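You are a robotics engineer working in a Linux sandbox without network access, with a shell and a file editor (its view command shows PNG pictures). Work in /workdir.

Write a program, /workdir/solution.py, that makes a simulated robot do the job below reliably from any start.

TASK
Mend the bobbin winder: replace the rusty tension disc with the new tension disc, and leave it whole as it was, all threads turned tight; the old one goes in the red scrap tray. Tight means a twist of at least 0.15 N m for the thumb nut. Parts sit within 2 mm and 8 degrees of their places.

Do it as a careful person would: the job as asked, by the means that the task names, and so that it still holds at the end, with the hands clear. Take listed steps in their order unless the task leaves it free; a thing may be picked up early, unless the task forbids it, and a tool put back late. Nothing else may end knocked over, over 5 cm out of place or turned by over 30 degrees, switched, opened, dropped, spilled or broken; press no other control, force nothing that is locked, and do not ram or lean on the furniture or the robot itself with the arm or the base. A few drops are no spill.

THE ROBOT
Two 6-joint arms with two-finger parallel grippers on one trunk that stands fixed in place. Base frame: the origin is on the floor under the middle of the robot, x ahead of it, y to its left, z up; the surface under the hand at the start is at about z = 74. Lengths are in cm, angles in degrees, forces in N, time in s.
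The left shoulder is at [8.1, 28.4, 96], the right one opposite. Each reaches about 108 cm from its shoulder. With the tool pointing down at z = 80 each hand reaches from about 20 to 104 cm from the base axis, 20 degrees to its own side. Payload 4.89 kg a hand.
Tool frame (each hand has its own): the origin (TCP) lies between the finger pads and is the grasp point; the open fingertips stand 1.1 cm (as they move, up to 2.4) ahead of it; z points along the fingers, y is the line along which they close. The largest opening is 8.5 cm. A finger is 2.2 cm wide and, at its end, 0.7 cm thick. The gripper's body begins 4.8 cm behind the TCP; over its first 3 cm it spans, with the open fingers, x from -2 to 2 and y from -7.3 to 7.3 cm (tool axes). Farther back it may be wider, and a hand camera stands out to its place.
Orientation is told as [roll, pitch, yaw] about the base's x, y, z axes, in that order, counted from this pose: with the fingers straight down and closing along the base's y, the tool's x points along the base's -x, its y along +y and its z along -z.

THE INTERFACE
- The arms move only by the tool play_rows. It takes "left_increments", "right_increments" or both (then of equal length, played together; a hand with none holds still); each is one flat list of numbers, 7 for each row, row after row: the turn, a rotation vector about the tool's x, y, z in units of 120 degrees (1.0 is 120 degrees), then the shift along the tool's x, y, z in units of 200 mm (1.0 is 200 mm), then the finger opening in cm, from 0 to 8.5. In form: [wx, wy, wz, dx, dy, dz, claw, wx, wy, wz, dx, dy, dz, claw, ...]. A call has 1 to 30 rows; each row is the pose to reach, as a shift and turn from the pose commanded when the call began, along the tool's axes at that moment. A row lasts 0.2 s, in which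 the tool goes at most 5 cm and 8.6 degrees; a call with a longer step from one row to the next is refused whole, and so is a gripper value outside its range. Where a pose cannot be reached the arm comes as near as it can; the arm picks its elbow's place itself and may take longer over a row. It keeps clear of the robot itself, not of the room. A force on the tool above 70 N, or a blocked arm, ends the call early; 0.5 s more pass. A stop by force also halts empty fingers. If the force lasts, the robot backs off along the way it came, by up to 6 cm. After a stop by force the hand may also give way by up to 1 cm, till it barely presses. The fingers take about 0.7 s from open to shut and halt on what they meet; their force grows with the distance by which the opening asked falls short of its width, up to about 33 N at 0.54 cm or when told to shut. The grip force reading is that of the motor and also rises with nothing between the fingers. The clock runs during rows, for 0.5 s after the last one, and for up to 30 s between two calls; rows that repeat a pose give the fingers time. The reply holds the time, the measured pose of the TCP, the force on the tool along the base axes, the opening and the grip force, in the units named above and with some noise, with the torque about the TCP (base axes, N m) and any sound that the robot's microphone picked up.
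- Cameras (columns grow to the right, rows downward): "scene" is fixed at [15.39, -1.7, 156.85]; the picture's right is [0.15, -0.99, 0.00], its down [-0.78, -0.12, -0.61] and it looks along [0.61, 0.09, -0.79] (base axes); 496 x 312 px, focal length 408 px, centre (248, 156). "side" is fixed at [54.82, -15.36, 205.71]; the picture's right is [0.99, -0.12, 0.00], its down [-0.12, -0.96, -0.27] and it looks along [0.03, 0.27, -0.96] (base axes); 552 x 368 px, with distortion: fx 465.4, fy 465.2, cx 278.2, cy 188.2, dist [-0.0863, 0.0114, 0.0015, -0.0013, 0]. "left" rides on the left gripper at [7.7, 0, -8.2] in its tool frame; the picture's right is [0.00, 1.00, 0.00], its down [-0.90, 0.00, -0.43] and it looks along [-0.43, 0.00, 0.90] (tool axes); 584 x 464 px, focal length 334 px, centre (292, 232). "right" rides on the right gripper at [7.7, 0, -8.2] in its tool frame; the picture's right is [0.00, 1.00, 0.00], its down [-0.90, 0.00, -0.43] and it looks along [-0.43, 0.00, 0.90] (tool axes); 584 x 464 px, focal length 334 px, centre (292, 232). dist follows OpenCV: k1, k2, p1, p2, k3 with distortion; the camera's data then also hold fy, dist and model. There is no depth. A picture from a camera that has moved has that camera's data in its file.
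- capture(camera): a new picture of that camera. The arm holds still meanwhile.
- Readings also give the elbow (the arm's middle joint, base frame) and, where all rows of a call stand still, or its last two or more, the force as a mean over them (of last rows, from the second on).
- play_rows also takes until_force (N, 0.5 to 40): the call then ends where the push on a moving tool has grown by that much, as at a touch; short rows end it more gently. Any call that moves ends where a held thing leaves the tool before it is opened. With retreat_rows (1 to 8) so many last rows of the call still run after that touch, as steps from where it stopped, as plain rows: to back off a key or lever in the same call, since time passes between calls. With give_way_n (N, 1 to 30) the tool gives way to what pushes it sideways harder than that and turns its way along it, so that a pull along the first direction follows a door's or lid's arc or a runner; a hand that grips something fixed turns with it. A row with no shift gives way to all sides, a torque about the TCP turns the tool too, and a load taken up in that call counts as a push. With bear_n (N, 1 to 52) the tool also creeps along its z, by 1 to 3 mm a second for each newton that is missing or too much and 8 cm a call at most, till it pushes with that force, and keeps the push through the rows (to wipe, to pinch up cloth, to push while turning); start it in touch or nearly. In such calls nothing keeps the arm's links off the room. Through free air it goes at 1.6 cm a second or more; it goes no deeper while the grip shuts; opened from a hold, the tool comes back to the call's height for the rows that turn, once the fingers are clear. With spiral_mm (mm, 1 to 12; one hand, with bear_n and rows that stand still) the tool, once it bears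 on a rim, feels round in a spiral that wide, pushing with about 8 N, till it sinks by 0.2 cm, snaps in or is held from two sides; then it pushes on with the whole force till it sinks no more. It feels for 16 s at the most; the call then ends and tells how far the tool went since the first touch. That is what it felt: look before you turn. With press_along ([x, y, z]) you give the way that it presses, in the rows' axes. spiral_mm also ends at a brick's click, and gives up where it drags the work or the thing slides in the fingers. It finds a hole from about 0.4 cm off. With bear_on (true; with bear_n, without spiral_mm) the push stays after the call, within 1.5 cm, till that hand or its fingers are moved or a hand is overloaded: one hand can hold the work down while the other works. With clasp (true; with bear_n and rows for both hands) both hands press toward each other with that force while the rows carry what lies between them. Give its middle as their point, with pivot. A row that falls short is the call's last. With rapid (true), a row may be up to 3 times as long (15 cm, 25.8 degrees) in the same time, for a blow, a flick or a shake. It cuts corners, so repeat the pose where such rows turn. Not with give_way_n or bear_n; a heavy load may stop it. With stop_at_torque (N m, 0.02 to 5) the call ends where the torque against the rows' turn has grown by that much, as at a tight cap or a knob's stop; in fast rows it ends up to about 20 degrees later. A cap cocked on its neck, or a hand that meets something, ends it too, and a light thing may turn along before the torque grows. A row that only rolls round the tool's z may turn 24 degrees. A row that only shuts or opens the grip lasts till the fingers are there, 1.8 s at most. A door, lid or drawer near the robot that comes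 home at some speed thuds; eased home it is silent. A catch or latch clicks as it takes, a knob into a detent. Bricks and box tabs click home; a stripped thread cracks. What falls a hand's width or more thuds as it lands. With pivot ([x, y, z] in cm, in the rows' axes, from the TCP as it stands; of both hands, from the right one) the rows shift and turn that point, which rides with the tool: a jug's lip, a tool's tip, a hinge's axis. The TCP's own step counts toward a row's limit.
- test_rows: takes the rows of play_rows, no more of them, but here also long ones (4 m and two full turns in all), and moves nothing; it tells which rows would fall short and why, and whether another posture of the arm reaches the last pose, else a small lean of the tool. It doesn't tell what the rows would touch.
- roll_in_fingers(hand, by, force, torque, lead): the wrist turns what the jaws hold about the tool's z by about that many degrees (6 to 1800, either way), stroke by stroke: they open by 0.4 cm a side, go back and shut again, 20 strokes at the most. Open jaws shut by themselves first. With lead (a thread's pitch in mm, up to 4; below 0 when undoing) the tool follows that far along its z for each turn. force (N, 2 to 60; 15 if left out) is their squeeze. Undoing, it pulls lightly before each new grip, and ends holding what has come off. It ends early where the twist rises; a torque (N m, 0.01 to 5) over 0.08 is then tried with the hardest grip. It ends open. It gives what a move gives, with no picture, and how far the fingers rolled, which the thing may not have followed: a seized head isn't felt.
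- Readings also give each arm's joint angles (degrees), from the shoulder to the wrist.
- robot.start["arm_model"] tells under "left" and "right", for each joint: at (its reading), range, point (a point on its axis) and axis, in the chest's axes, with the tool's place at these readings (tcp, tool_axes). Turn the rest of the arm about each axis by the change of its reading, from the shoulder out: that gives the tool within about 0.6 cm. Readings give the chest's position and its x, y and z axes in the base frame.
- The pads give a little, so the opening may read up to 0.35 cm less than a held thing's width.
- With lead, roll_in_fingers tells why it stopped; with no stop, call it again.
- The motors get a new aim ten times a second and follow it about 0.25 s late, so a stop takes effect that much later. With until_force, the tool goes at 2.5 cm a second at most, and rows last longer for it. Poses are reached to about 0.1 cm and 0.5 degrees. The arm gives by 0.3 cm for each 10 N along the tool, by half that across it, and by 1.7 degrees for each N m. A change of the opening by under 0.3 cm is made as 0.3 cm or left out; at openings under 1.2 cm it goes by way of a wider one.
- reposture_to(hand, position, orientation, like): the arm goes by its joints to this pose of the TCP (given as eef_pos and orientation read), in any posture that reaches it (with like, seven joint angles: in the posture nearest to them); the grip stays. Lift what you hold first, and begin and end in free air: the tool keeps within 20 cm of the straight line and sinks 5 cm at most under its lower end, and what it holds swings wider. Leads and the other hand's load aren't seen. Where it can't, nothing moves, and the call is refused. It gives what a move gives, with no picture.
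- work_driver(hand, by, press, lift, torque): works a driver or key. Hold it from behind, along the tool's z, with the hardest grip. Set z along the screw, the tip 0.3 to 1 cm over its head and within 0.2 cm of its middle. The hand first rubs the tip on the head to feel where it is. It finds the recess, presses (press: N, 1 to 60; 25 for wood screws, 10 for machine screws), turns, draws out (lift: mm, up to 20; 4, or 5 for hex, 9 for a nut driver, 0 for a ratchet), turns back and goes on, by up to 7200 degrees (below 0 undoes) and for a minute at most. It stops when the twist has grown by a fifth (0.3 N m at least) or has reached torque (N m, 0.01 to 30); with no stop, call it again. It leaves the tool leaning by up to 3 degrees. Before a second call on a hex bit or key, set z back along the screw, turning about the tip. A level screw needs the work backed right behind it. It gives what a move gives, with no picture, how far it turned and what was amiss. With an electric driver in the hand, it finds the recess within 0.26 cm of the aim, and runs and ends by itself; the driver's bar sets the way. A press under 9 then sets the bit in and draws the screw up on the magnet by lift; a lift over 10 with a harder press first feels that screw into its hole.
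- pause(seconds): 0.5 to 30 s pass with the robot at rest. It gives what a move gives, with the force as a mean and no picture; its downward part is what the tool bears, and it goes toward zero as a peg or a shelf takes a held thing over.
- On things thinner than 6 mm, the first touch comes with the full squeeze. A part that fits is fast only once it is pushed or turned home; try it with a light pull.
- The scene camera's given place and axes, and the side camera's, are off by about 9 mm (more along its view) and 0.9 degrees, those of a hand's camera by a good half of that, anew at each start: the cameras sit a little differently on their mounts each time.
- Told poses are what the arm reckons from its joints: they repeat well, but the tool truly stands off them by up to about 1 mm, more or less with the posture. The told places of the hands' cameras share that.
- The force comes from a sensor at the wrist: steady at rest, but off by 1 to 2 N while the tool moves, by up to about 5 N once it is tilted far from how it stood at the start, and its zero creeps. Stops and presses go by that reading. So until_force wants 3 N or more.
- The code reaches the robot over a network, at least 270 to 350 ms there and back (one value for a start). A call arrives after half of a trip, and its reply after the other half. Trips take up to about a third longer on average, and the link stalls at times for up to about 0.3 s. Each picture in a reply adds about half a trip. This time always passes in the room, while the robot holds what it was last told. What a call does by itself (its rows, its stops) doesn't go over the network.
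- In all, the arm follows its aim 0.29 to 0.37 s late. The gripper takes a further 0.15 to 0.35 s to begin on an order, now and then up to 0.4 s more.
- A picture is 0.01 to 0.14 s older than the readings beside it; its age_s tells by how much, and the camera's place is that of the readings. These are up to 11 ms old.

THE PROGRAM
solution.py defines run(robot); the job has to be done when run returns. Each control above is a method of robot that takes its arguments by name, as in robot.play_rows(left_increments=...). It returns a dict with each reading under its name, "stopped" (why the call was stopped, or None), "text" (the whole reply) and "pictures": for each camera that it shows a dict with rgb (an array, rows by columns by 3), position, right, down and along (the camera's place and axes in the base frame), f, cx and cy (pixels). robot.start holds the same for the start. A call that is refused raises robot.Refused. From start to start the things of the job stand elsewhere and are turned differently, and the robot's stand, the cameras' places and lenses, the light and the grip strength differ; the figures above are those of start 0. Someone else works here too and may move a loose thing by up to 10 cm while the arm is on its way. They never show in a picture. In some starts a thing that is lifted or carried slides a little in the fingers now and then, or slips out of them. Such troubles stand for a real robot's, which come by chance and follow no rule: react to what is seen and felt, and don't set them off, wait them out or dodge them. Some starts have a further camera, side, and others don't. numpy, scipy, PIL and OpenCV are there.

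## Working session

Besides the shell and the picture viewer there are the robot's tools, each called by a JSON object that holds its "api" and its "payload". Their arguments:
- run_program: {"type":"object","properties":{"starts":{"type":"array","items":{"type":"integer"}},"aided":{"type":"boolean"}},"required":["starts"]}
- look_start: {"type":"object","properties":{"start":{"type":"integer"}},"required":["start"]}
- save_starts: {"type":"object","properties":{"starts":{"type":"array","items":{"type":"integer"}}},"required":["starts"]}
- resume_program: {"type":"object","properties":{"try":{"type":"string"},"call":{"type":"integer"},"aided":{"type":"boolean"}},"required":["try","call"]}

Start 0 reads:
t: 0.0
left_eef_pos: [62.67, 37.41, 110.79]
left_orientation: [0.1, 0.0, 0.1]
left_wrist_force: [0.0, -0.1, 0.2]
left_torque: [0.01, 0.0, 0.0]
left_finger_gap: 8.51
left_grip_force: 0.0
left_joint angles: [-8.9, 8.4, 0.0, 86.1, 94.6, 90.1, -8.8]
left_elbow: [12.18, 42.3, 137.96]
right_eef_pos: [63.83, -25.5, 106.0]
right_orientation: [0.1, -0.1, 0.1]
right_wrist_force: [-0.1, -0.1, 0.0]
right_torque: [0.02, -0.01, 0.0]
right_finger_gap: 8.51
right_grip_force: 0.1
right_joint angles: [3.0, 13.6, 0.0, 86.8, 100.5, 89.9, 2.9]
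right_elbow: [16.01, -40.79, 137.31]
chest position: [-0.0, 0.02, 96.0]
chest axes: [[1.0, 0.0004, 0.0], [-0.0004, 1.0, 0.0], [0.0, 0.0, 1.0]]
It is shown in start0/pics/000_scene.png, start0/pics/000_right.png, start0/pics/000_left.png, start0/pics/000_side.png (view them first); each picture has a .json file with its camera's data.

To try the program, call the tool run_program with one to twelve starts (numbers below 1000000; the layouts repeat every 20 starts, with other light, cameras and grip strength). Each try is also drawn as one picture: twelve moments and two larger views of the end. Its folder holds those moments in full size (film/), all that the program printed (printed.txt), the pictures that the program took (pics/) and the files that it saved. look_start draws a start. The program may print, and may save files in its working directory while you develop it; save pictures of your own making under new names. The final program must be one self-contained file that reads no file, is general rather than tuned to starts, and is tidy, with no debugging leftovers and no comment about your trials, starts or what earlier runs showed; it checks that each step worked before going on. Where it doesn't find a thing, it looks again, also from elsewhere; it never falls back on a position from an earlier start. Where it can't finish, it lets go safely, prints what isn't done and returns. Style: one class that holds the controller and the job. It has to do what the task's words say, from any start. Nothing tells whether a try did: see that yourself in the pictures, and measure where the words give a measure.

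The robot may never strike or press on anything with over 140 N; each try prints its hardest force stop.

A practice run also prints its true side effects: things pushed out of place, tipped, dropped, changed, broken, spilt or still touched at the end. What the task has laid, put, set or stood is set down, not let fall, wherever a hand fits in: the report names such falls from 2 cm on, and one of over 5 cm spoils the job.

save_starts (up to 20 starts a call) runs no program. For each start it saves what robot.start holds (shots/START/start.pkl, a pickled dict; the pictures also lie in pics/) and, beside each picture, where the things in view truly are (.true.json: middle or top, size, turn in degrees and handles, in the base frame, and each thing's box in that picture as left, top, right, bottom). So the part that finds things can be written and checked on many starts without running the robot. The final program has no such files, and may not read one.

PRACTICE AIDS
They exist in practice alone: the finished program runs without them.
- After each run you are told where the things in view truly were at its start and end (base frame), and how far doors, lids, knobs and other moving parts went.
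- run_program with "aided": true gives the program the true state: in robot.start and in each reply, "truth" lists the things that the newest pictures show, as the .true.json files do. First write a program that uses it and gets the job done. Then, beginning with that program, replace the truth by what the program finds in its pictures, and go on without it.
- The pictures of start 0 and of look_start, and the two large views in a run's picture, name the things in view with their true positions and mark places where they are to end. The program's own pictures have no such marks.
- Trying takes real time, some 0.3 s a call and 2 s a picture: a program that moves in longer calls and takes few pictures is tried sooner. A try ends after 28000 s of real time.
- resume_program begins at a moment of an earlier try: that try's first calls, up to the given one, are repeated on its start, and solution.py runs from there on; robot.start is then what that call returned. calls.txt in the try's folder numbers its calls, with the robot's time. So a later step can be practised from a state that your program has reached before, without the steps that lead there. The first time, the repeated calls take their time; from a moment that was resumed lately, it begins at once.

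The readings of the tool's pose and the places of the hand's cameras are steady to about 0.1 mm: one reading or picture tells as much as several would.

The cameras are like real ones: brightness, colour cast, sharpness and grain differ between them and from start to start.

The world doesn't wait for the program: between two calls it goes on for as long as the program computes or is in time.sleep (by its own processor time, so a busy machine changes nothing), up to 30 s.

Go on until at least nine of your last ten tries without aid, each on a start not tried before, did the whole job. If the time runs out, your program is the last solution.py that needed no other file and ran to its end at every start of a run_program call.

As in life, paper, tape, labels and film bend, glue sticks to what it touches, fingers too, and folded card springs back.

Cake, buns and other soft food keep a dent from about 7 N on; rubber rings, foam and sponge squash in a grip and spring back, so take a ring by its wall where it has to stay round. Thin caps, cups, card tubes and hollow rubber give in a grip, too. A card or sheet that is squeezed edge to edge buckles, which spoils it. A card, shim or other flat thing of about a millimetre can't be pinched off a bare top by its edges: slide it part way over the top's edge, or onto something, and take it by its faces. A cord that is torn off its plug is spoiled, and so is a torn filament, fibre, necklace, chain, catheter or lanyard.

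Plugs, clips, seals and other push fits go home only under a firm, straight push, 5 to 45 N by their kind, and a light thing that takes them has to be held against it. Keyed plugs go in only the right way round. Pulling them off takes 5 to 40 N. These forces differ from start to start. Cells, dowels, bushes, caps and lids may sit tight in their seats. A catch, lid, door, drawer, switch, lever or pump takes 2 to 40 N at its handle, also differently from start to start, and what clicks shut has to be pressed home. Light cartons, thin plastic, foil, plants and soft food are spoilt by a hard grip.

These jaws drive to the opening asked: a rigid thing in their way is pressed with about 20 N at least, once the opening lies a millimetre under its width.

```bash
cd /workdir; ls -laR . | head -60; cat start0/pics/*.json; nproc; python3 -c "import cv2, scipy, numpy; print(cv2.__version__, scipy.__version__, numpy.__version__)"
```

```text
.:
total 16
drwxr-xr-x  4 agent agent 4096 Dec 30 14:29 .
drwxr-xr-x 22 root  root  4096 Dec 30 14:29 ..
drwxr-xr-x  2 agent agent 4096 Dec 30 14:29 pics
drwxr-xr-x  3 agent agent 4096 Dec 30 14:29 start0

./pics:
total 8
drwxr-xr-x 2 agent agent 4096 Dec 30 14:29 .
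drwxr-xr-x 4 agent agent 4096 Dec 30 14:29 ..

./start0:
total 12
drwxr-xr-x 3 agent agent 4096 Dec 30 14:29 .
drwxr-xr-x 4 agent agent 4096 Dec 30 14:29 ..
drwxr-xr-x 2 agent agent 4096 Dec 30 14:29 pics

./start0/pics:
total 1252
drwxr-xr-x 2 agent agent   4096 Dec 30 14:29 .
drwxr-xr-x 3 agent agent   4096 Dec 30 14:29 ..
-rw-r--r-- 1 agent agent    191 Jan  1  1970 000_left.json
-rw-r--r-- 1 agent agent 421366 Jan  1  1970 000_left.png
-rw-r--r-- 1 agent agent    195 Jan  1  1970 000_right.json
-rw-r--r-- 1 agent agent 310224 Jan  1  1970 000_right.png
-rw-r--r-- 1 agent agent    194 Jan  1  1970 000_scene.json
-rw-r--r-- 1 agent agent 222793 Jan  1  1970 000_scene.png
-rw-r--r-- 1 agent agent    276 Jan  1  1970 000_side.json
-rw-r--r-- 1 agent agent 295746 Jan  1  1970 000_side.png
{"position": [55.05, 37.42, 118.95], "right": [-0.0026, 1.0, 0.0007], "down": [0.9025, 0.002, 0.4308], "along": [0.4308, 0.0017, -0.9024], "f": 333.5, "cx": 292.0, "cy": 232.0, "age_s": 0.02}{"position": [56.11, -25.61, 114.18], "right": [-0.0009, 1.0, -0.0003], "down": [0.9023, 0.0009, 0.4311], "along": [0.4311, 0.0001, -0.9023], "f": 333.5, "cx": 292.0, "cy": 232.0, "age_s": 0.047}{"position": [15.39, -1.7, 156.85], "right": [0.1495, -0.9888, 0.0], "down": [-0.7806, -0.118, -0.6138], "along": [0.6069, 0.0918, -0.7895], "f": 407.9, "cx": 248.0, "cy": 156.0, "age_s": 0.099}{"position": [54.82, -15.36, 205.71], "right": [0.9924, -0.1227, 0.0], "down": [-0.1181, -0.9554, -0.2705], "along": [0.0332, 0.2685, -0.9627], "f": 465.4, "cx": 278.2, "cy": 188.2, "fy": 465.2, "dist": [-0.0863, 0.0114, 0.0015, -0.0013, 0], "model": "radial", "age_s": 0.078}2
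4.12.0 1.16.1 2.3.5
```

View /workdir/start0/pics/000_scene.png

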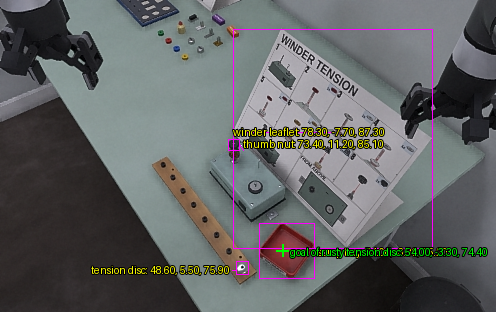

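View /workdir/start0/pics/000_right.png

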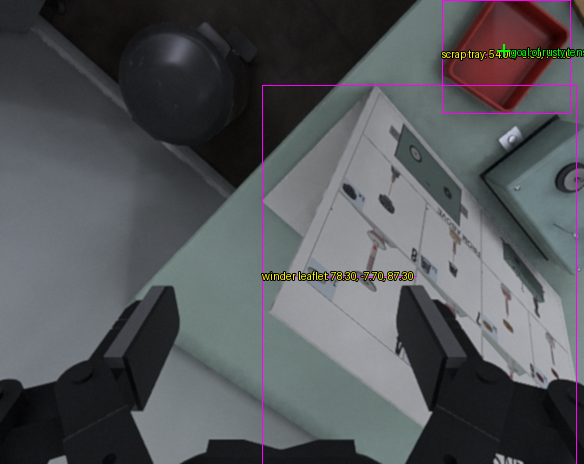

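View /workdir/start0/pics/000_left.png

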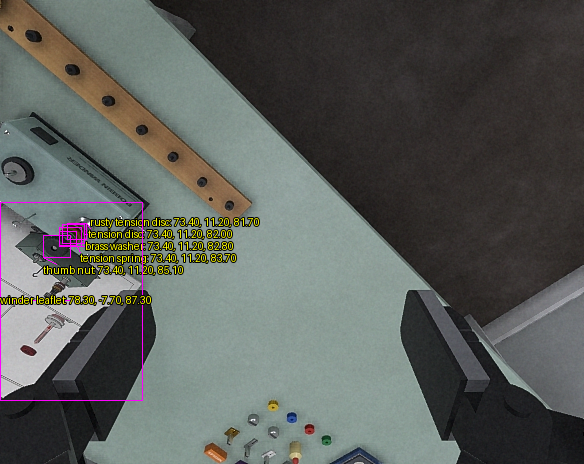

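View /workdir/start0/pics/000_side.png

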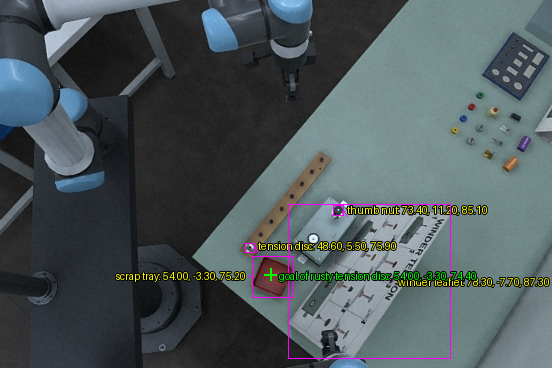

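{"api": "save_starts", "payload": {"starts": [0,1,2,3,4,5,6,7,8,9,10,11,12,13,14,15,16,17,18,19]}}

```text
shots/0: start.pkl, pics/000_scene.true.json, pics/000_right.true.json, pics/000_left.true.json, pics/000_side.true.json
shots/1: start.pkl, pics/000_scene.true.json, pics/000_right.true.json, pics/000_left.true.json, pics/000_side.true.json
shots/2: start.pkl, pics/000_scene.true.json, pics/000_right.true.json, pics/000_left.true.json, pics/000_side.true.json
shots/3: start.pkl, pics/000_scene.true.json, pics/000_right.true.json, pics/000_left.true.json, pics/000_side.true.json
shots/4: start.pkl, pics/000_scene.true.json, pics/000_right.true.json, pics/000_left.true.json, pics/000_side.true.json
shots/5: start.pkl, pics/000_scene.true.json, pics/000_right.true.json, pics/000_left.true.json, pics/000_side.true.json
shots/6: start.pkl, pics/000_scene.true.json, pics/000_right.true.json, pics/000_left.true.json, pics/000_side.true.json
shots/7: start.pkl, pics/000_scene.true.json, pics/000_right.true.json, pics/000_left.true.json, pics/000_side.true.json
shots/8: start.pkl, pics/000_scene.true.json, pics/000_right.true.json, pics/000_left.true.json, pics/000_side.true.json
shots/9: start.pkl, pics/000_scene.true.json, pics/000_right.true.json, pics/000_left.true.json, pics/000_side.true.json
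shots/10: start.pkl, pics/000_scene.true.json, pics/000_right.true.json, pics/000_left.true.json, pics/000_side.true.json
shots/11: start.pkl, pics/000_scene.true.json, pics/000_right.true.json, pics/000_left.true.json, pics/000_side.true.json
shots/12: start.pkl, pics/000_scene.true.json, pics/000_right.true.json, pics/000_left.true.json, pics/000_side.true.json
shots/13: start.pkl, pics/000_scene.true.json, pics/000_right.true.json, pics/000_left.true.json, pics/000_side.true.json
shots/14: start.pkl, pics/000_scene.true.json, pics/000_right.true.json, pics/000_left.true.json, pics/000_side.true.json
shots/15: start.pkl, pics/000_scene.true.json, pics/000_right.true.json, pics/000_left.true.json, pics/000_side.true.json
shots/16: start.pkl, pics/000_scene.true.json, pics/000_right.true.json, pics/000_left.true.json, pics/000_side.true.json
shots/17: start.pkl, pics/000_scene.true.json, pics/000_right.true.json, pics/000_left.true.json, pics/000_side.true.json
shots/18: start.pkl, pics/000_scene.true.json, pics/000_right.true.json, pics/000_left.true.json, pics/000_side.true.json
shots/19: start.pkl, pics/000_scene.true.json, pics/000_right.true.json, pics/000_left.true.json, pics/000_side.true.json
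```

```bash
cd /workdir; ls shots/0/pics; for c in scene left; do cat shots/0/pics/000_$c.true.json; echo; done; python3 -c "
import pickle
d=pickle.load(open('shots/0/start.pkl','rb'))
for k,v in d.items():
    if k=='pictures':
        for c,p in v.items(): print(c,{a:(b if a!='rgb' else b.shape) for a,b in p.items()})
    else: print(k,':',v)
"
```

```text
000_left.json
000_left.png
000_left.true.json
000_right.json
000_right.png
000_right.true.json
000_scene.json
000_scene.png
000_scene.true.json
000_side.json
000_side.png
000_side.true.json
{"time_s": 0.0, "things": [{"name": "tension disc", "centre": [48.6, 5.5, 75.9], "size": [2.6, 2.6, 0.3], "yaw": -135.0, "tilt": 180, "foot_top_z": [75.7, 76.0], "box": [236, 261, 248, 274]}, {"name": "tension disc", "centre": [73.4, 11.2, 82.0], "size": [2.6, 2.6, 0.3], "yaw": -135.0, "tilt": 0, "foot_top_z": [81.9, 82.2]}, {"name": "brass washer", "centre": [73.4, 11.2, 82.8], "size": [2.3, 2.3, 0.4], "yaw": -135.0, "tilt": 0, "foot_top_z": [82.6, 83.0]}, {"name": "tension spring", "centre": [73.4, 11.2, 83.7], "size": [1.9, 1.9, 1.4], "yaw": -135.0, "tilt": 0, "foot_top_z": [83.0, 84.4]}, {"name": "thumb nut", "centre": [73.4, 11.2, 85.1], "size": [2.5, 2.5, 1.4], "yaw": -135.0, "tilt": 0, "foot_top_z": [84.4, 85.8], "box": [228, 139, 239, 150]}, {"name": "rusty tension disc", "centre": [73.4, 11.2, 81.7], "size": [2.6, 2.6, 0.3], "yaw": -135.0, "tilt": 180, "foot_top_z": [81.6, 81.9]}, {"name": "red scrap tray", "top": [54.0, -3.3, 74.4], "size": [8.0, 8.0], "yaw": -29.0}, {"name": "winder leaflet", "centre": [78.3, -7.7, 87.3], "size": [42.0, 19.3, 26.5], "yaw": -134.0, "tilt": 0, "foot_top_z": [74.0, 100.5], "box": [233, 29, 432, 248]}, {"name": "scrap tray", "centre": [54.0, -3.3, 75.2], "size": [9.0, 9.0, 2.5], "yaw": -119.0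, "tilt": 0, "foot_top_z": [74.0, 76.5], "box": [259, 223, 314, 278]}]}
{"time_s": 0.0, "things": [{"name": "tension disc", "centre": [48.6, 5.5, 75.9], "size": [2.6, 2.6, 0.3], "yaw": -135.0, "tilt": 180, "foot_top_z": [75.7, 76.0]}, {"name": "tension disc", "centre": [73.4, 11.2, 82.0], "size": [2.6, 2.6, 0.3], "yaw": -135.0, "tilt": 0, "foot_top_z": [81.9, 82.2], "box": [62, 224, 84, 243]}, {"name": "brass washer", "centre": [73.4, 11.2, 82.8], "size": [2.3, 2.3, 0.4], "yaw": -135.0, "tilt": 0, "foot_top_z": [82.6, 83.0], "box": [59, 227, 81, 246]}, {"name": "tension spring", "centre": [73.4, 11.2, 83.7], "size": [1.9, 1.9, 1.4], "yaw": -135.0, "tilt": 0, "foot_top_z": [83.0, 84.4], "box": [59, 231, 76, 245]}, {"name": "thumb nut", "centre": [73.4, 11.2, 85.1], "size": [2.5, 2.5, 1.4], "yaw": -135.0, "tilt": 0, "foot_top_z": [84.4, 85.8], "box": [43, 235, 70, 257]}, {"name": "rusty tension disc", "centre": [73.4, 11.2, 81.7], "size": [2.6, 2.6, 0.3], "yaw": -135.0, "tilt": 180, "foot_top_z": [81.6, 81.9], "box": [67, 223, 86, 239]}, {"name": "red scrap tray", "top": [54.0, -3.3, 74.4], "size": [8.0, 8.0], "yaw": -29.0}, {"name": "winder leaflet", "centre": [78.3, -7.7, 87.3], "size": [42.0, 19.3, 26.5], "yaw": -134.0, "tilt": 0, "foot_top_z": [74.0, 100.5], "box": [0, 202, 142, 400]}, {"name": "scrap tray", "centre": [54.0, -3.3, 75.2], "size": [9.0, 9.0, 2.5], "yaw": -119.0, "tilt": 0, "foot_top_z": [74.0, 76.5]}]}
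stopped : None
text : t: 0.0
left_eef_pos: [62.67, 37.41, 110.79]
left_orientation: [0.1, 0.0, 0.1]
left_wrist_force: [0.0, -0.1, 0.2]
left_torque: [0.01, 0.0, 0.0]
left_finger_gap: 8.51
left_grip_force: 0.0
left_joint angles: [-8.9, 8.4, 0.0, 86.1, 94.6, 90.1, -8.8]
left_elbow: [12.18, 42.3, 137.96]
right_eef_pos: [63.83, -25.5, 106.0]
right_orientation: [0.1, -0.1, 0.1]
right_wrist_force: [-0.1, -0.1, 0.0]
right_torque: [0.02, -0.01, 0.0]
right_finger_gap: 8.51
right_grip_force: 0.1
right_joint angles: [3.0, 13.6, 0.0, 86.8, 100.5, 89.9, 2.9]
right_elbow: [16.01, -40.79, 137.31]
chest position: [-0.0, 0.02, 96.0]
chest axes: [[1.0, 0.0004, 0.0], [-0.0004, 1.0, 0.0], [0.0, 0.0, 1.0]]
t : 0.0
left_eef_pos : [62.67, 37.41, 110.79]
left_orientation : [0.1, 0.0, 0.1]
left_wrist_force : [0.0, -0.1, 0.2]
left_torque : [0.01, 0.0, 0.0]
left_finger_gap : 8.51
left_grip_force : 0.0
left_joint angles : [-8.9, 8.4, 0.0, 86.1, 94.6, 90.1, -8.8]
left_elbow : [12.18, 42.3, 137.96]
right_eef_pos : [63.83, -25.5, 106.0]
right_orientation : [0.1, -0.1, 0.1]
right_wrist_force : [-0.1, -0.1, 0.0]
right_torque : [0.02, -0.01, 0.0]
right_finger_gap : 8.51
right_grip_force : 0.1
right_joint angles : [3.0, 13.6, 0.0, 86.8, 100.5, 89.9, 2.9]
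right_elbow : [16.01, -40.79, 137.31]
chest position : [-0.0, 0.02, 96.0]
chest axes : [[1.0, 0.0004, 0.0], [-0.0004, 1.0, 0.0], [0.0, 0.0, 1.0]]
scene {'position': array([ 15.39,  -1.7 , 156.85]), 'right': array([ 0.1495, -0.9888,  0.    ]), 'down': array([-0.7806, -0.118 , -0.6138]), 'along': array([ 0.6069,  0.0918, -0.7895]), 'f': 407.9, 'cx': 248.0, 'cy': 156.0, 'age_s': 0.099, 'rgb': (312, 496, 3)}
right {'position': array([ 56.11, -25.61, 114.18]), 'right': array([-9.e-04,  1.e+00, -3.e-04]), 'down': array([9.023e-01, 9.000e-04, 4.311e-01]), 'along': array([ 4.311e-01,  1.000e-04, -9.023e-01]), 'f': 333.5, 'cx': 292.0, 'cy': 232.0, 'age_s': 0.047, 'rgb': (464, 584, 3)}
left {'position': array([ 55.05,  37.42, 118.95]), 'right': array([-2.6e-03,  1.0e+00,  7.0e-04]), 'down': array([0.9025, 0.002 , 0.4308]), 'along': array([ 0.4308,  0.0017, -0.9024]), 'f': 333.5, 'cx': 292.0, 'cy': 232.0, 'age_s': 0.02, 'rgb': (464, 584, 3)}
side {'position': array([ 54.82, -15.36, 205.71]), 'right': array([ 0.9924, -0.1227,  0.    ]), 'down': array([-0.1181, -0.9554, -0.2705]), 'along': array([ 0.0332,  0.2685, -0.9627]), 'f': 465.4, 'cx': 278.2, 'cy': 188.2, 'fy': 465.2, 'dist': array([-0.0863,  0.0114,  0.0015, -0.0013,  0.    ]), 'model': 'radial', 'age_s': 0.078, 'rgb': (368, 552, 3)}
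arm_model : {'left': {'at': [-8.94, 8.36, 0.01, 86.14, 94.55, 90.1, -8.84], 'range': [[-170.0, 170.0], [-95.0, 112.0], [0.0, 0.0], [2.0, 164.0], [-66.0, 273.0], [-170.0, 170.0], [-175.0, 175.0]], 'point': [[6.0, 42.0, 0.0], [8.14, 28.37, 0.0], [8.14, 28.37, 0.0], [12.21, 42.27, 42.05], [50.82, 48.34, 38.98], [52.79, 35.79, 38.98], [62.67, 37.37, 28.99]], 'axis': [[0.0, 0.0, -1.0], [-0.1553, 0.9879, 0.0], [0.0, 0.0, 0.0], [-0.1553, 0.9879, 0.0], [0.1553, -0.9879, 0.0], [0.9879, 0.1553, 0.0011], [-0.0008, -0.002, 1.0]], 'slides': [False, False, False, False, False, False, False], 'tcp': [62.69, 37.39, 14.78], 'tool_axes': [[-1.0, -0.0017, -0.0008], [-0.0017, 1.0, 0.002], [0.0008, 0.002, -1.0]]}, 'right': {'at': [2.99, 13.62, 0.0, 86.79, 100.47, 89.94, 2.95], 'range': [[-170.0, 170.0], [-95.0, 112.0], [0.0, 0.0], [2.0, 164.0], [-66.0, 273.0], [-170.0, 170.0], [-175.0, 175.0]], 'point': [[6.0, -42.0, 0.0], [5.28, -28.22, 0.0], [5.28, -28.22, 0.0], [15.96, -40.78, 41.3], [54.46, -38.76, 34.22], [53.8, -26.08, 34.22], [63.79, -25.55, 24.23]], 'axis': [[0.0, 0.0, 1.0], [-0.0522, 0.9986, 0.0], [0.0, 0.0, 0.0], [-0.0522, 0.9986, 0.0], [0.0522, -0.9986, 0.0], [-0.9986, -0.0522, -0.001], [0.0009, 0.0011, -1.0]], 'slides': [False, False, False, False, False, False, False], 'tcp': [63.81, -25.53, 10.02], 'tool_axes': [[-1.0, -0.0008, -0.0009], [-0.0008, 1.0, 0.0011], [0.0009, 0.0011, -1.0]]}}
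```

```bash
cd /workdir; mkdir -p v; python3 -c "
import pickle,cv2,numpy as np
for g in range(2):
  ims=[]
  for s in range(g*10,g*10+10):
    d=pickle.load(open(f'shots/{s}/start.pkl','rb'))
    im=d['pictures']['scene']['rgb'][:,:,::-1].copy()
    print(s,im.shape,list(d['pictures']),d['pictures']['scene']['position'],d['pictures']['scene']['f'],d['left_eef_pos'],d['right_eef_pos'],d['pictures']['left']['rgb'].shape,d['pictures']['left']['f'])
    im=cv2.resize(im,(496,312))
    cv2.putText(im,str(s),(5,20),0,0.7,(0,255,255),2)
    ims.append(im)
  ims+= [ims[0]*0]*2
  cv2.imwrite(f'v/scenes{g}.png',np.vstack([np.hstack(ims[i:i+3]) for i in range(0,12,3)]))
"
```

```text
0 (312, 496, 3) ['scene', 'right', 'left', 'side'] [ 15.39  -1.7  156.85] 407.9 [62.67, 37.41, 110.79] [63.83, -25.5, 106.0] (464, 584, 3) 333.5
1 (312, 496, 3) ['scene', 'right', 'left', 'side'] [ 85.7  116.98 112.15] 428.6 [63.46, 32.79, 109.49] [55.1, -10.53, 107.04] (464, 584, 3) 333.5
2 (312, 496, 3) ['scene', 'right', 'left', 'side'] [115.27 -11.98 138.65] 417.5 [55.56, -7.7, 107.02] [36.95, -51.06, 114.37] (464, 584, 3) 333.5
3 (312, 496, 3) ['scene', 'right', 'left', 'side'] [ 87.06  57.62 143.83] 428.6 [58.44, 34.27, 104.48] [51.9, -21.06, 107.75] (464, 584, 3) 333.5
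4 (312, 496, 3) ['scene', 'right', 'left', 'side'] [ 10.45  -5.53 156.89] 424.2 [57.48, 26.93, 110.97] [51.16, -22.97, 110.95] (464, 584, 3) 333.5
5 (312, 496, 3) ['scene', 'right', 'left', 'side'] [ 78.67  83.63 137.19] 428.6 [62.97, 35.63, 105.24] [54.97, -11.07, 113.59] (464, 584, 3) 333.5
6 (312, 496, 3) ['scene', 'right', 'left', 'side'] [ 73.11  61.86 151.24] 428.6 [52.79, 31.96, 108.75] [54.75, -12.09, 112.23] (464, 584, 3) 333.5
7 (312, 496, 3) ['scene', 'right', 'left', 'side'] [ -7.98  -7.5  137.61] 388.8 [64.53, 36.25, 112.45] [51.81, -21.3, 114.11] (464, 584, 3) 333.5
8 (312, 496, 3) ['scene', 'right', 'left', 'side'] [ 15.3   -6.97 153.49] 392.6 [68.7, 27.02, 105.44] [60.66, -15.71, 106.45] (464, 584, 3) 333.5
9 (312, 496, 3) ['scene', 'right', 'left', 'side'] [ 59.77  64.47 148.48] 428.6 [50.46, 32.75, 114.6] [53.84, -15.67, 108.77] (464, 584, 3) 333.5
10 (312, 496, 3) ['scene', 'right', 'left', 'side'] [ 89.94  99.97 160.29] 428.6 [51.89, 35.14, 103.96] [54.63, -12.77, 112.3] (464, 584, 3) 333.5
11 (312, 496, 3) ['scene', 'right', 'left', 'side'] [ 12.93 -15.46 154.4 ] 414.3 [51.77, 21.51, 108.65] [50.81, -23.69, 110.56] (464, 584, 3) 333.5
12 (312, 496, 3) ['scene', 'right', 'left', 'side'] [115.31 -25.67 156.64] 428.6 [56.03, -1.9, 105.58] [45.59, -52.27, 109.27] (464, 584, 3) 333.5
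13 (312, 496, 3) ['scene', 'right', 'left', 'side'] [  4.47  -2.53 141.35] 384.9 [50.83, 23.7, 107.56] [54.29, -13.96, 109.74] (464, 584, 3) 333.5
14 (312, 496, 3) ['scene', 'right', 'left', 'side'] [-10.68   7.37 107.16] 412.3 [63.36, 34.77, 113.16] [61.12, -14.89, 108.62] (464, 584, 3) 333.5
15 (312, 496, 3) ['scene', 'right', 'left', 'side'] [ 77.55  71.16 143.04] 428.6 [57.55, 31.3, 107.79] [50.35, -24.63, 109.41] (464, 584, 3) 333.5
16 (312, 496, 3) ['scene', 'right', 'left', 'side'] [ 74.31  73.98 135.26] 428.6 [59.22, 28.49, 111.67] [62.54, -18.01, 106.37] (464, 584, 3) 333.5
17 (312, 496, 3) ['scene', 'right', 'left', 'side'] [ 84.89  56.83 148.47] 428.6 [55.7, 31.49, 109.52] [62.34, -17.13, 108.21] (464, 584, 3) 333.5
18 (312, 496, 3) ['scene', 'right', 'left', 'side'] [ 97.67  79.18 138.27] 428.6 [50.26, 33.92, 106.41] [55.37, -9.0, 112.1] (464, 584, 3) 333.5
19 (312, 496, 3) ['scene', 'right', 'left', 'side'] [109.65 -12.8  157.5 ] 428.6 [47.27, -3.8, 111.74] [37.1, -53.14, 105.09] (464, 584, 3) 333.5
```

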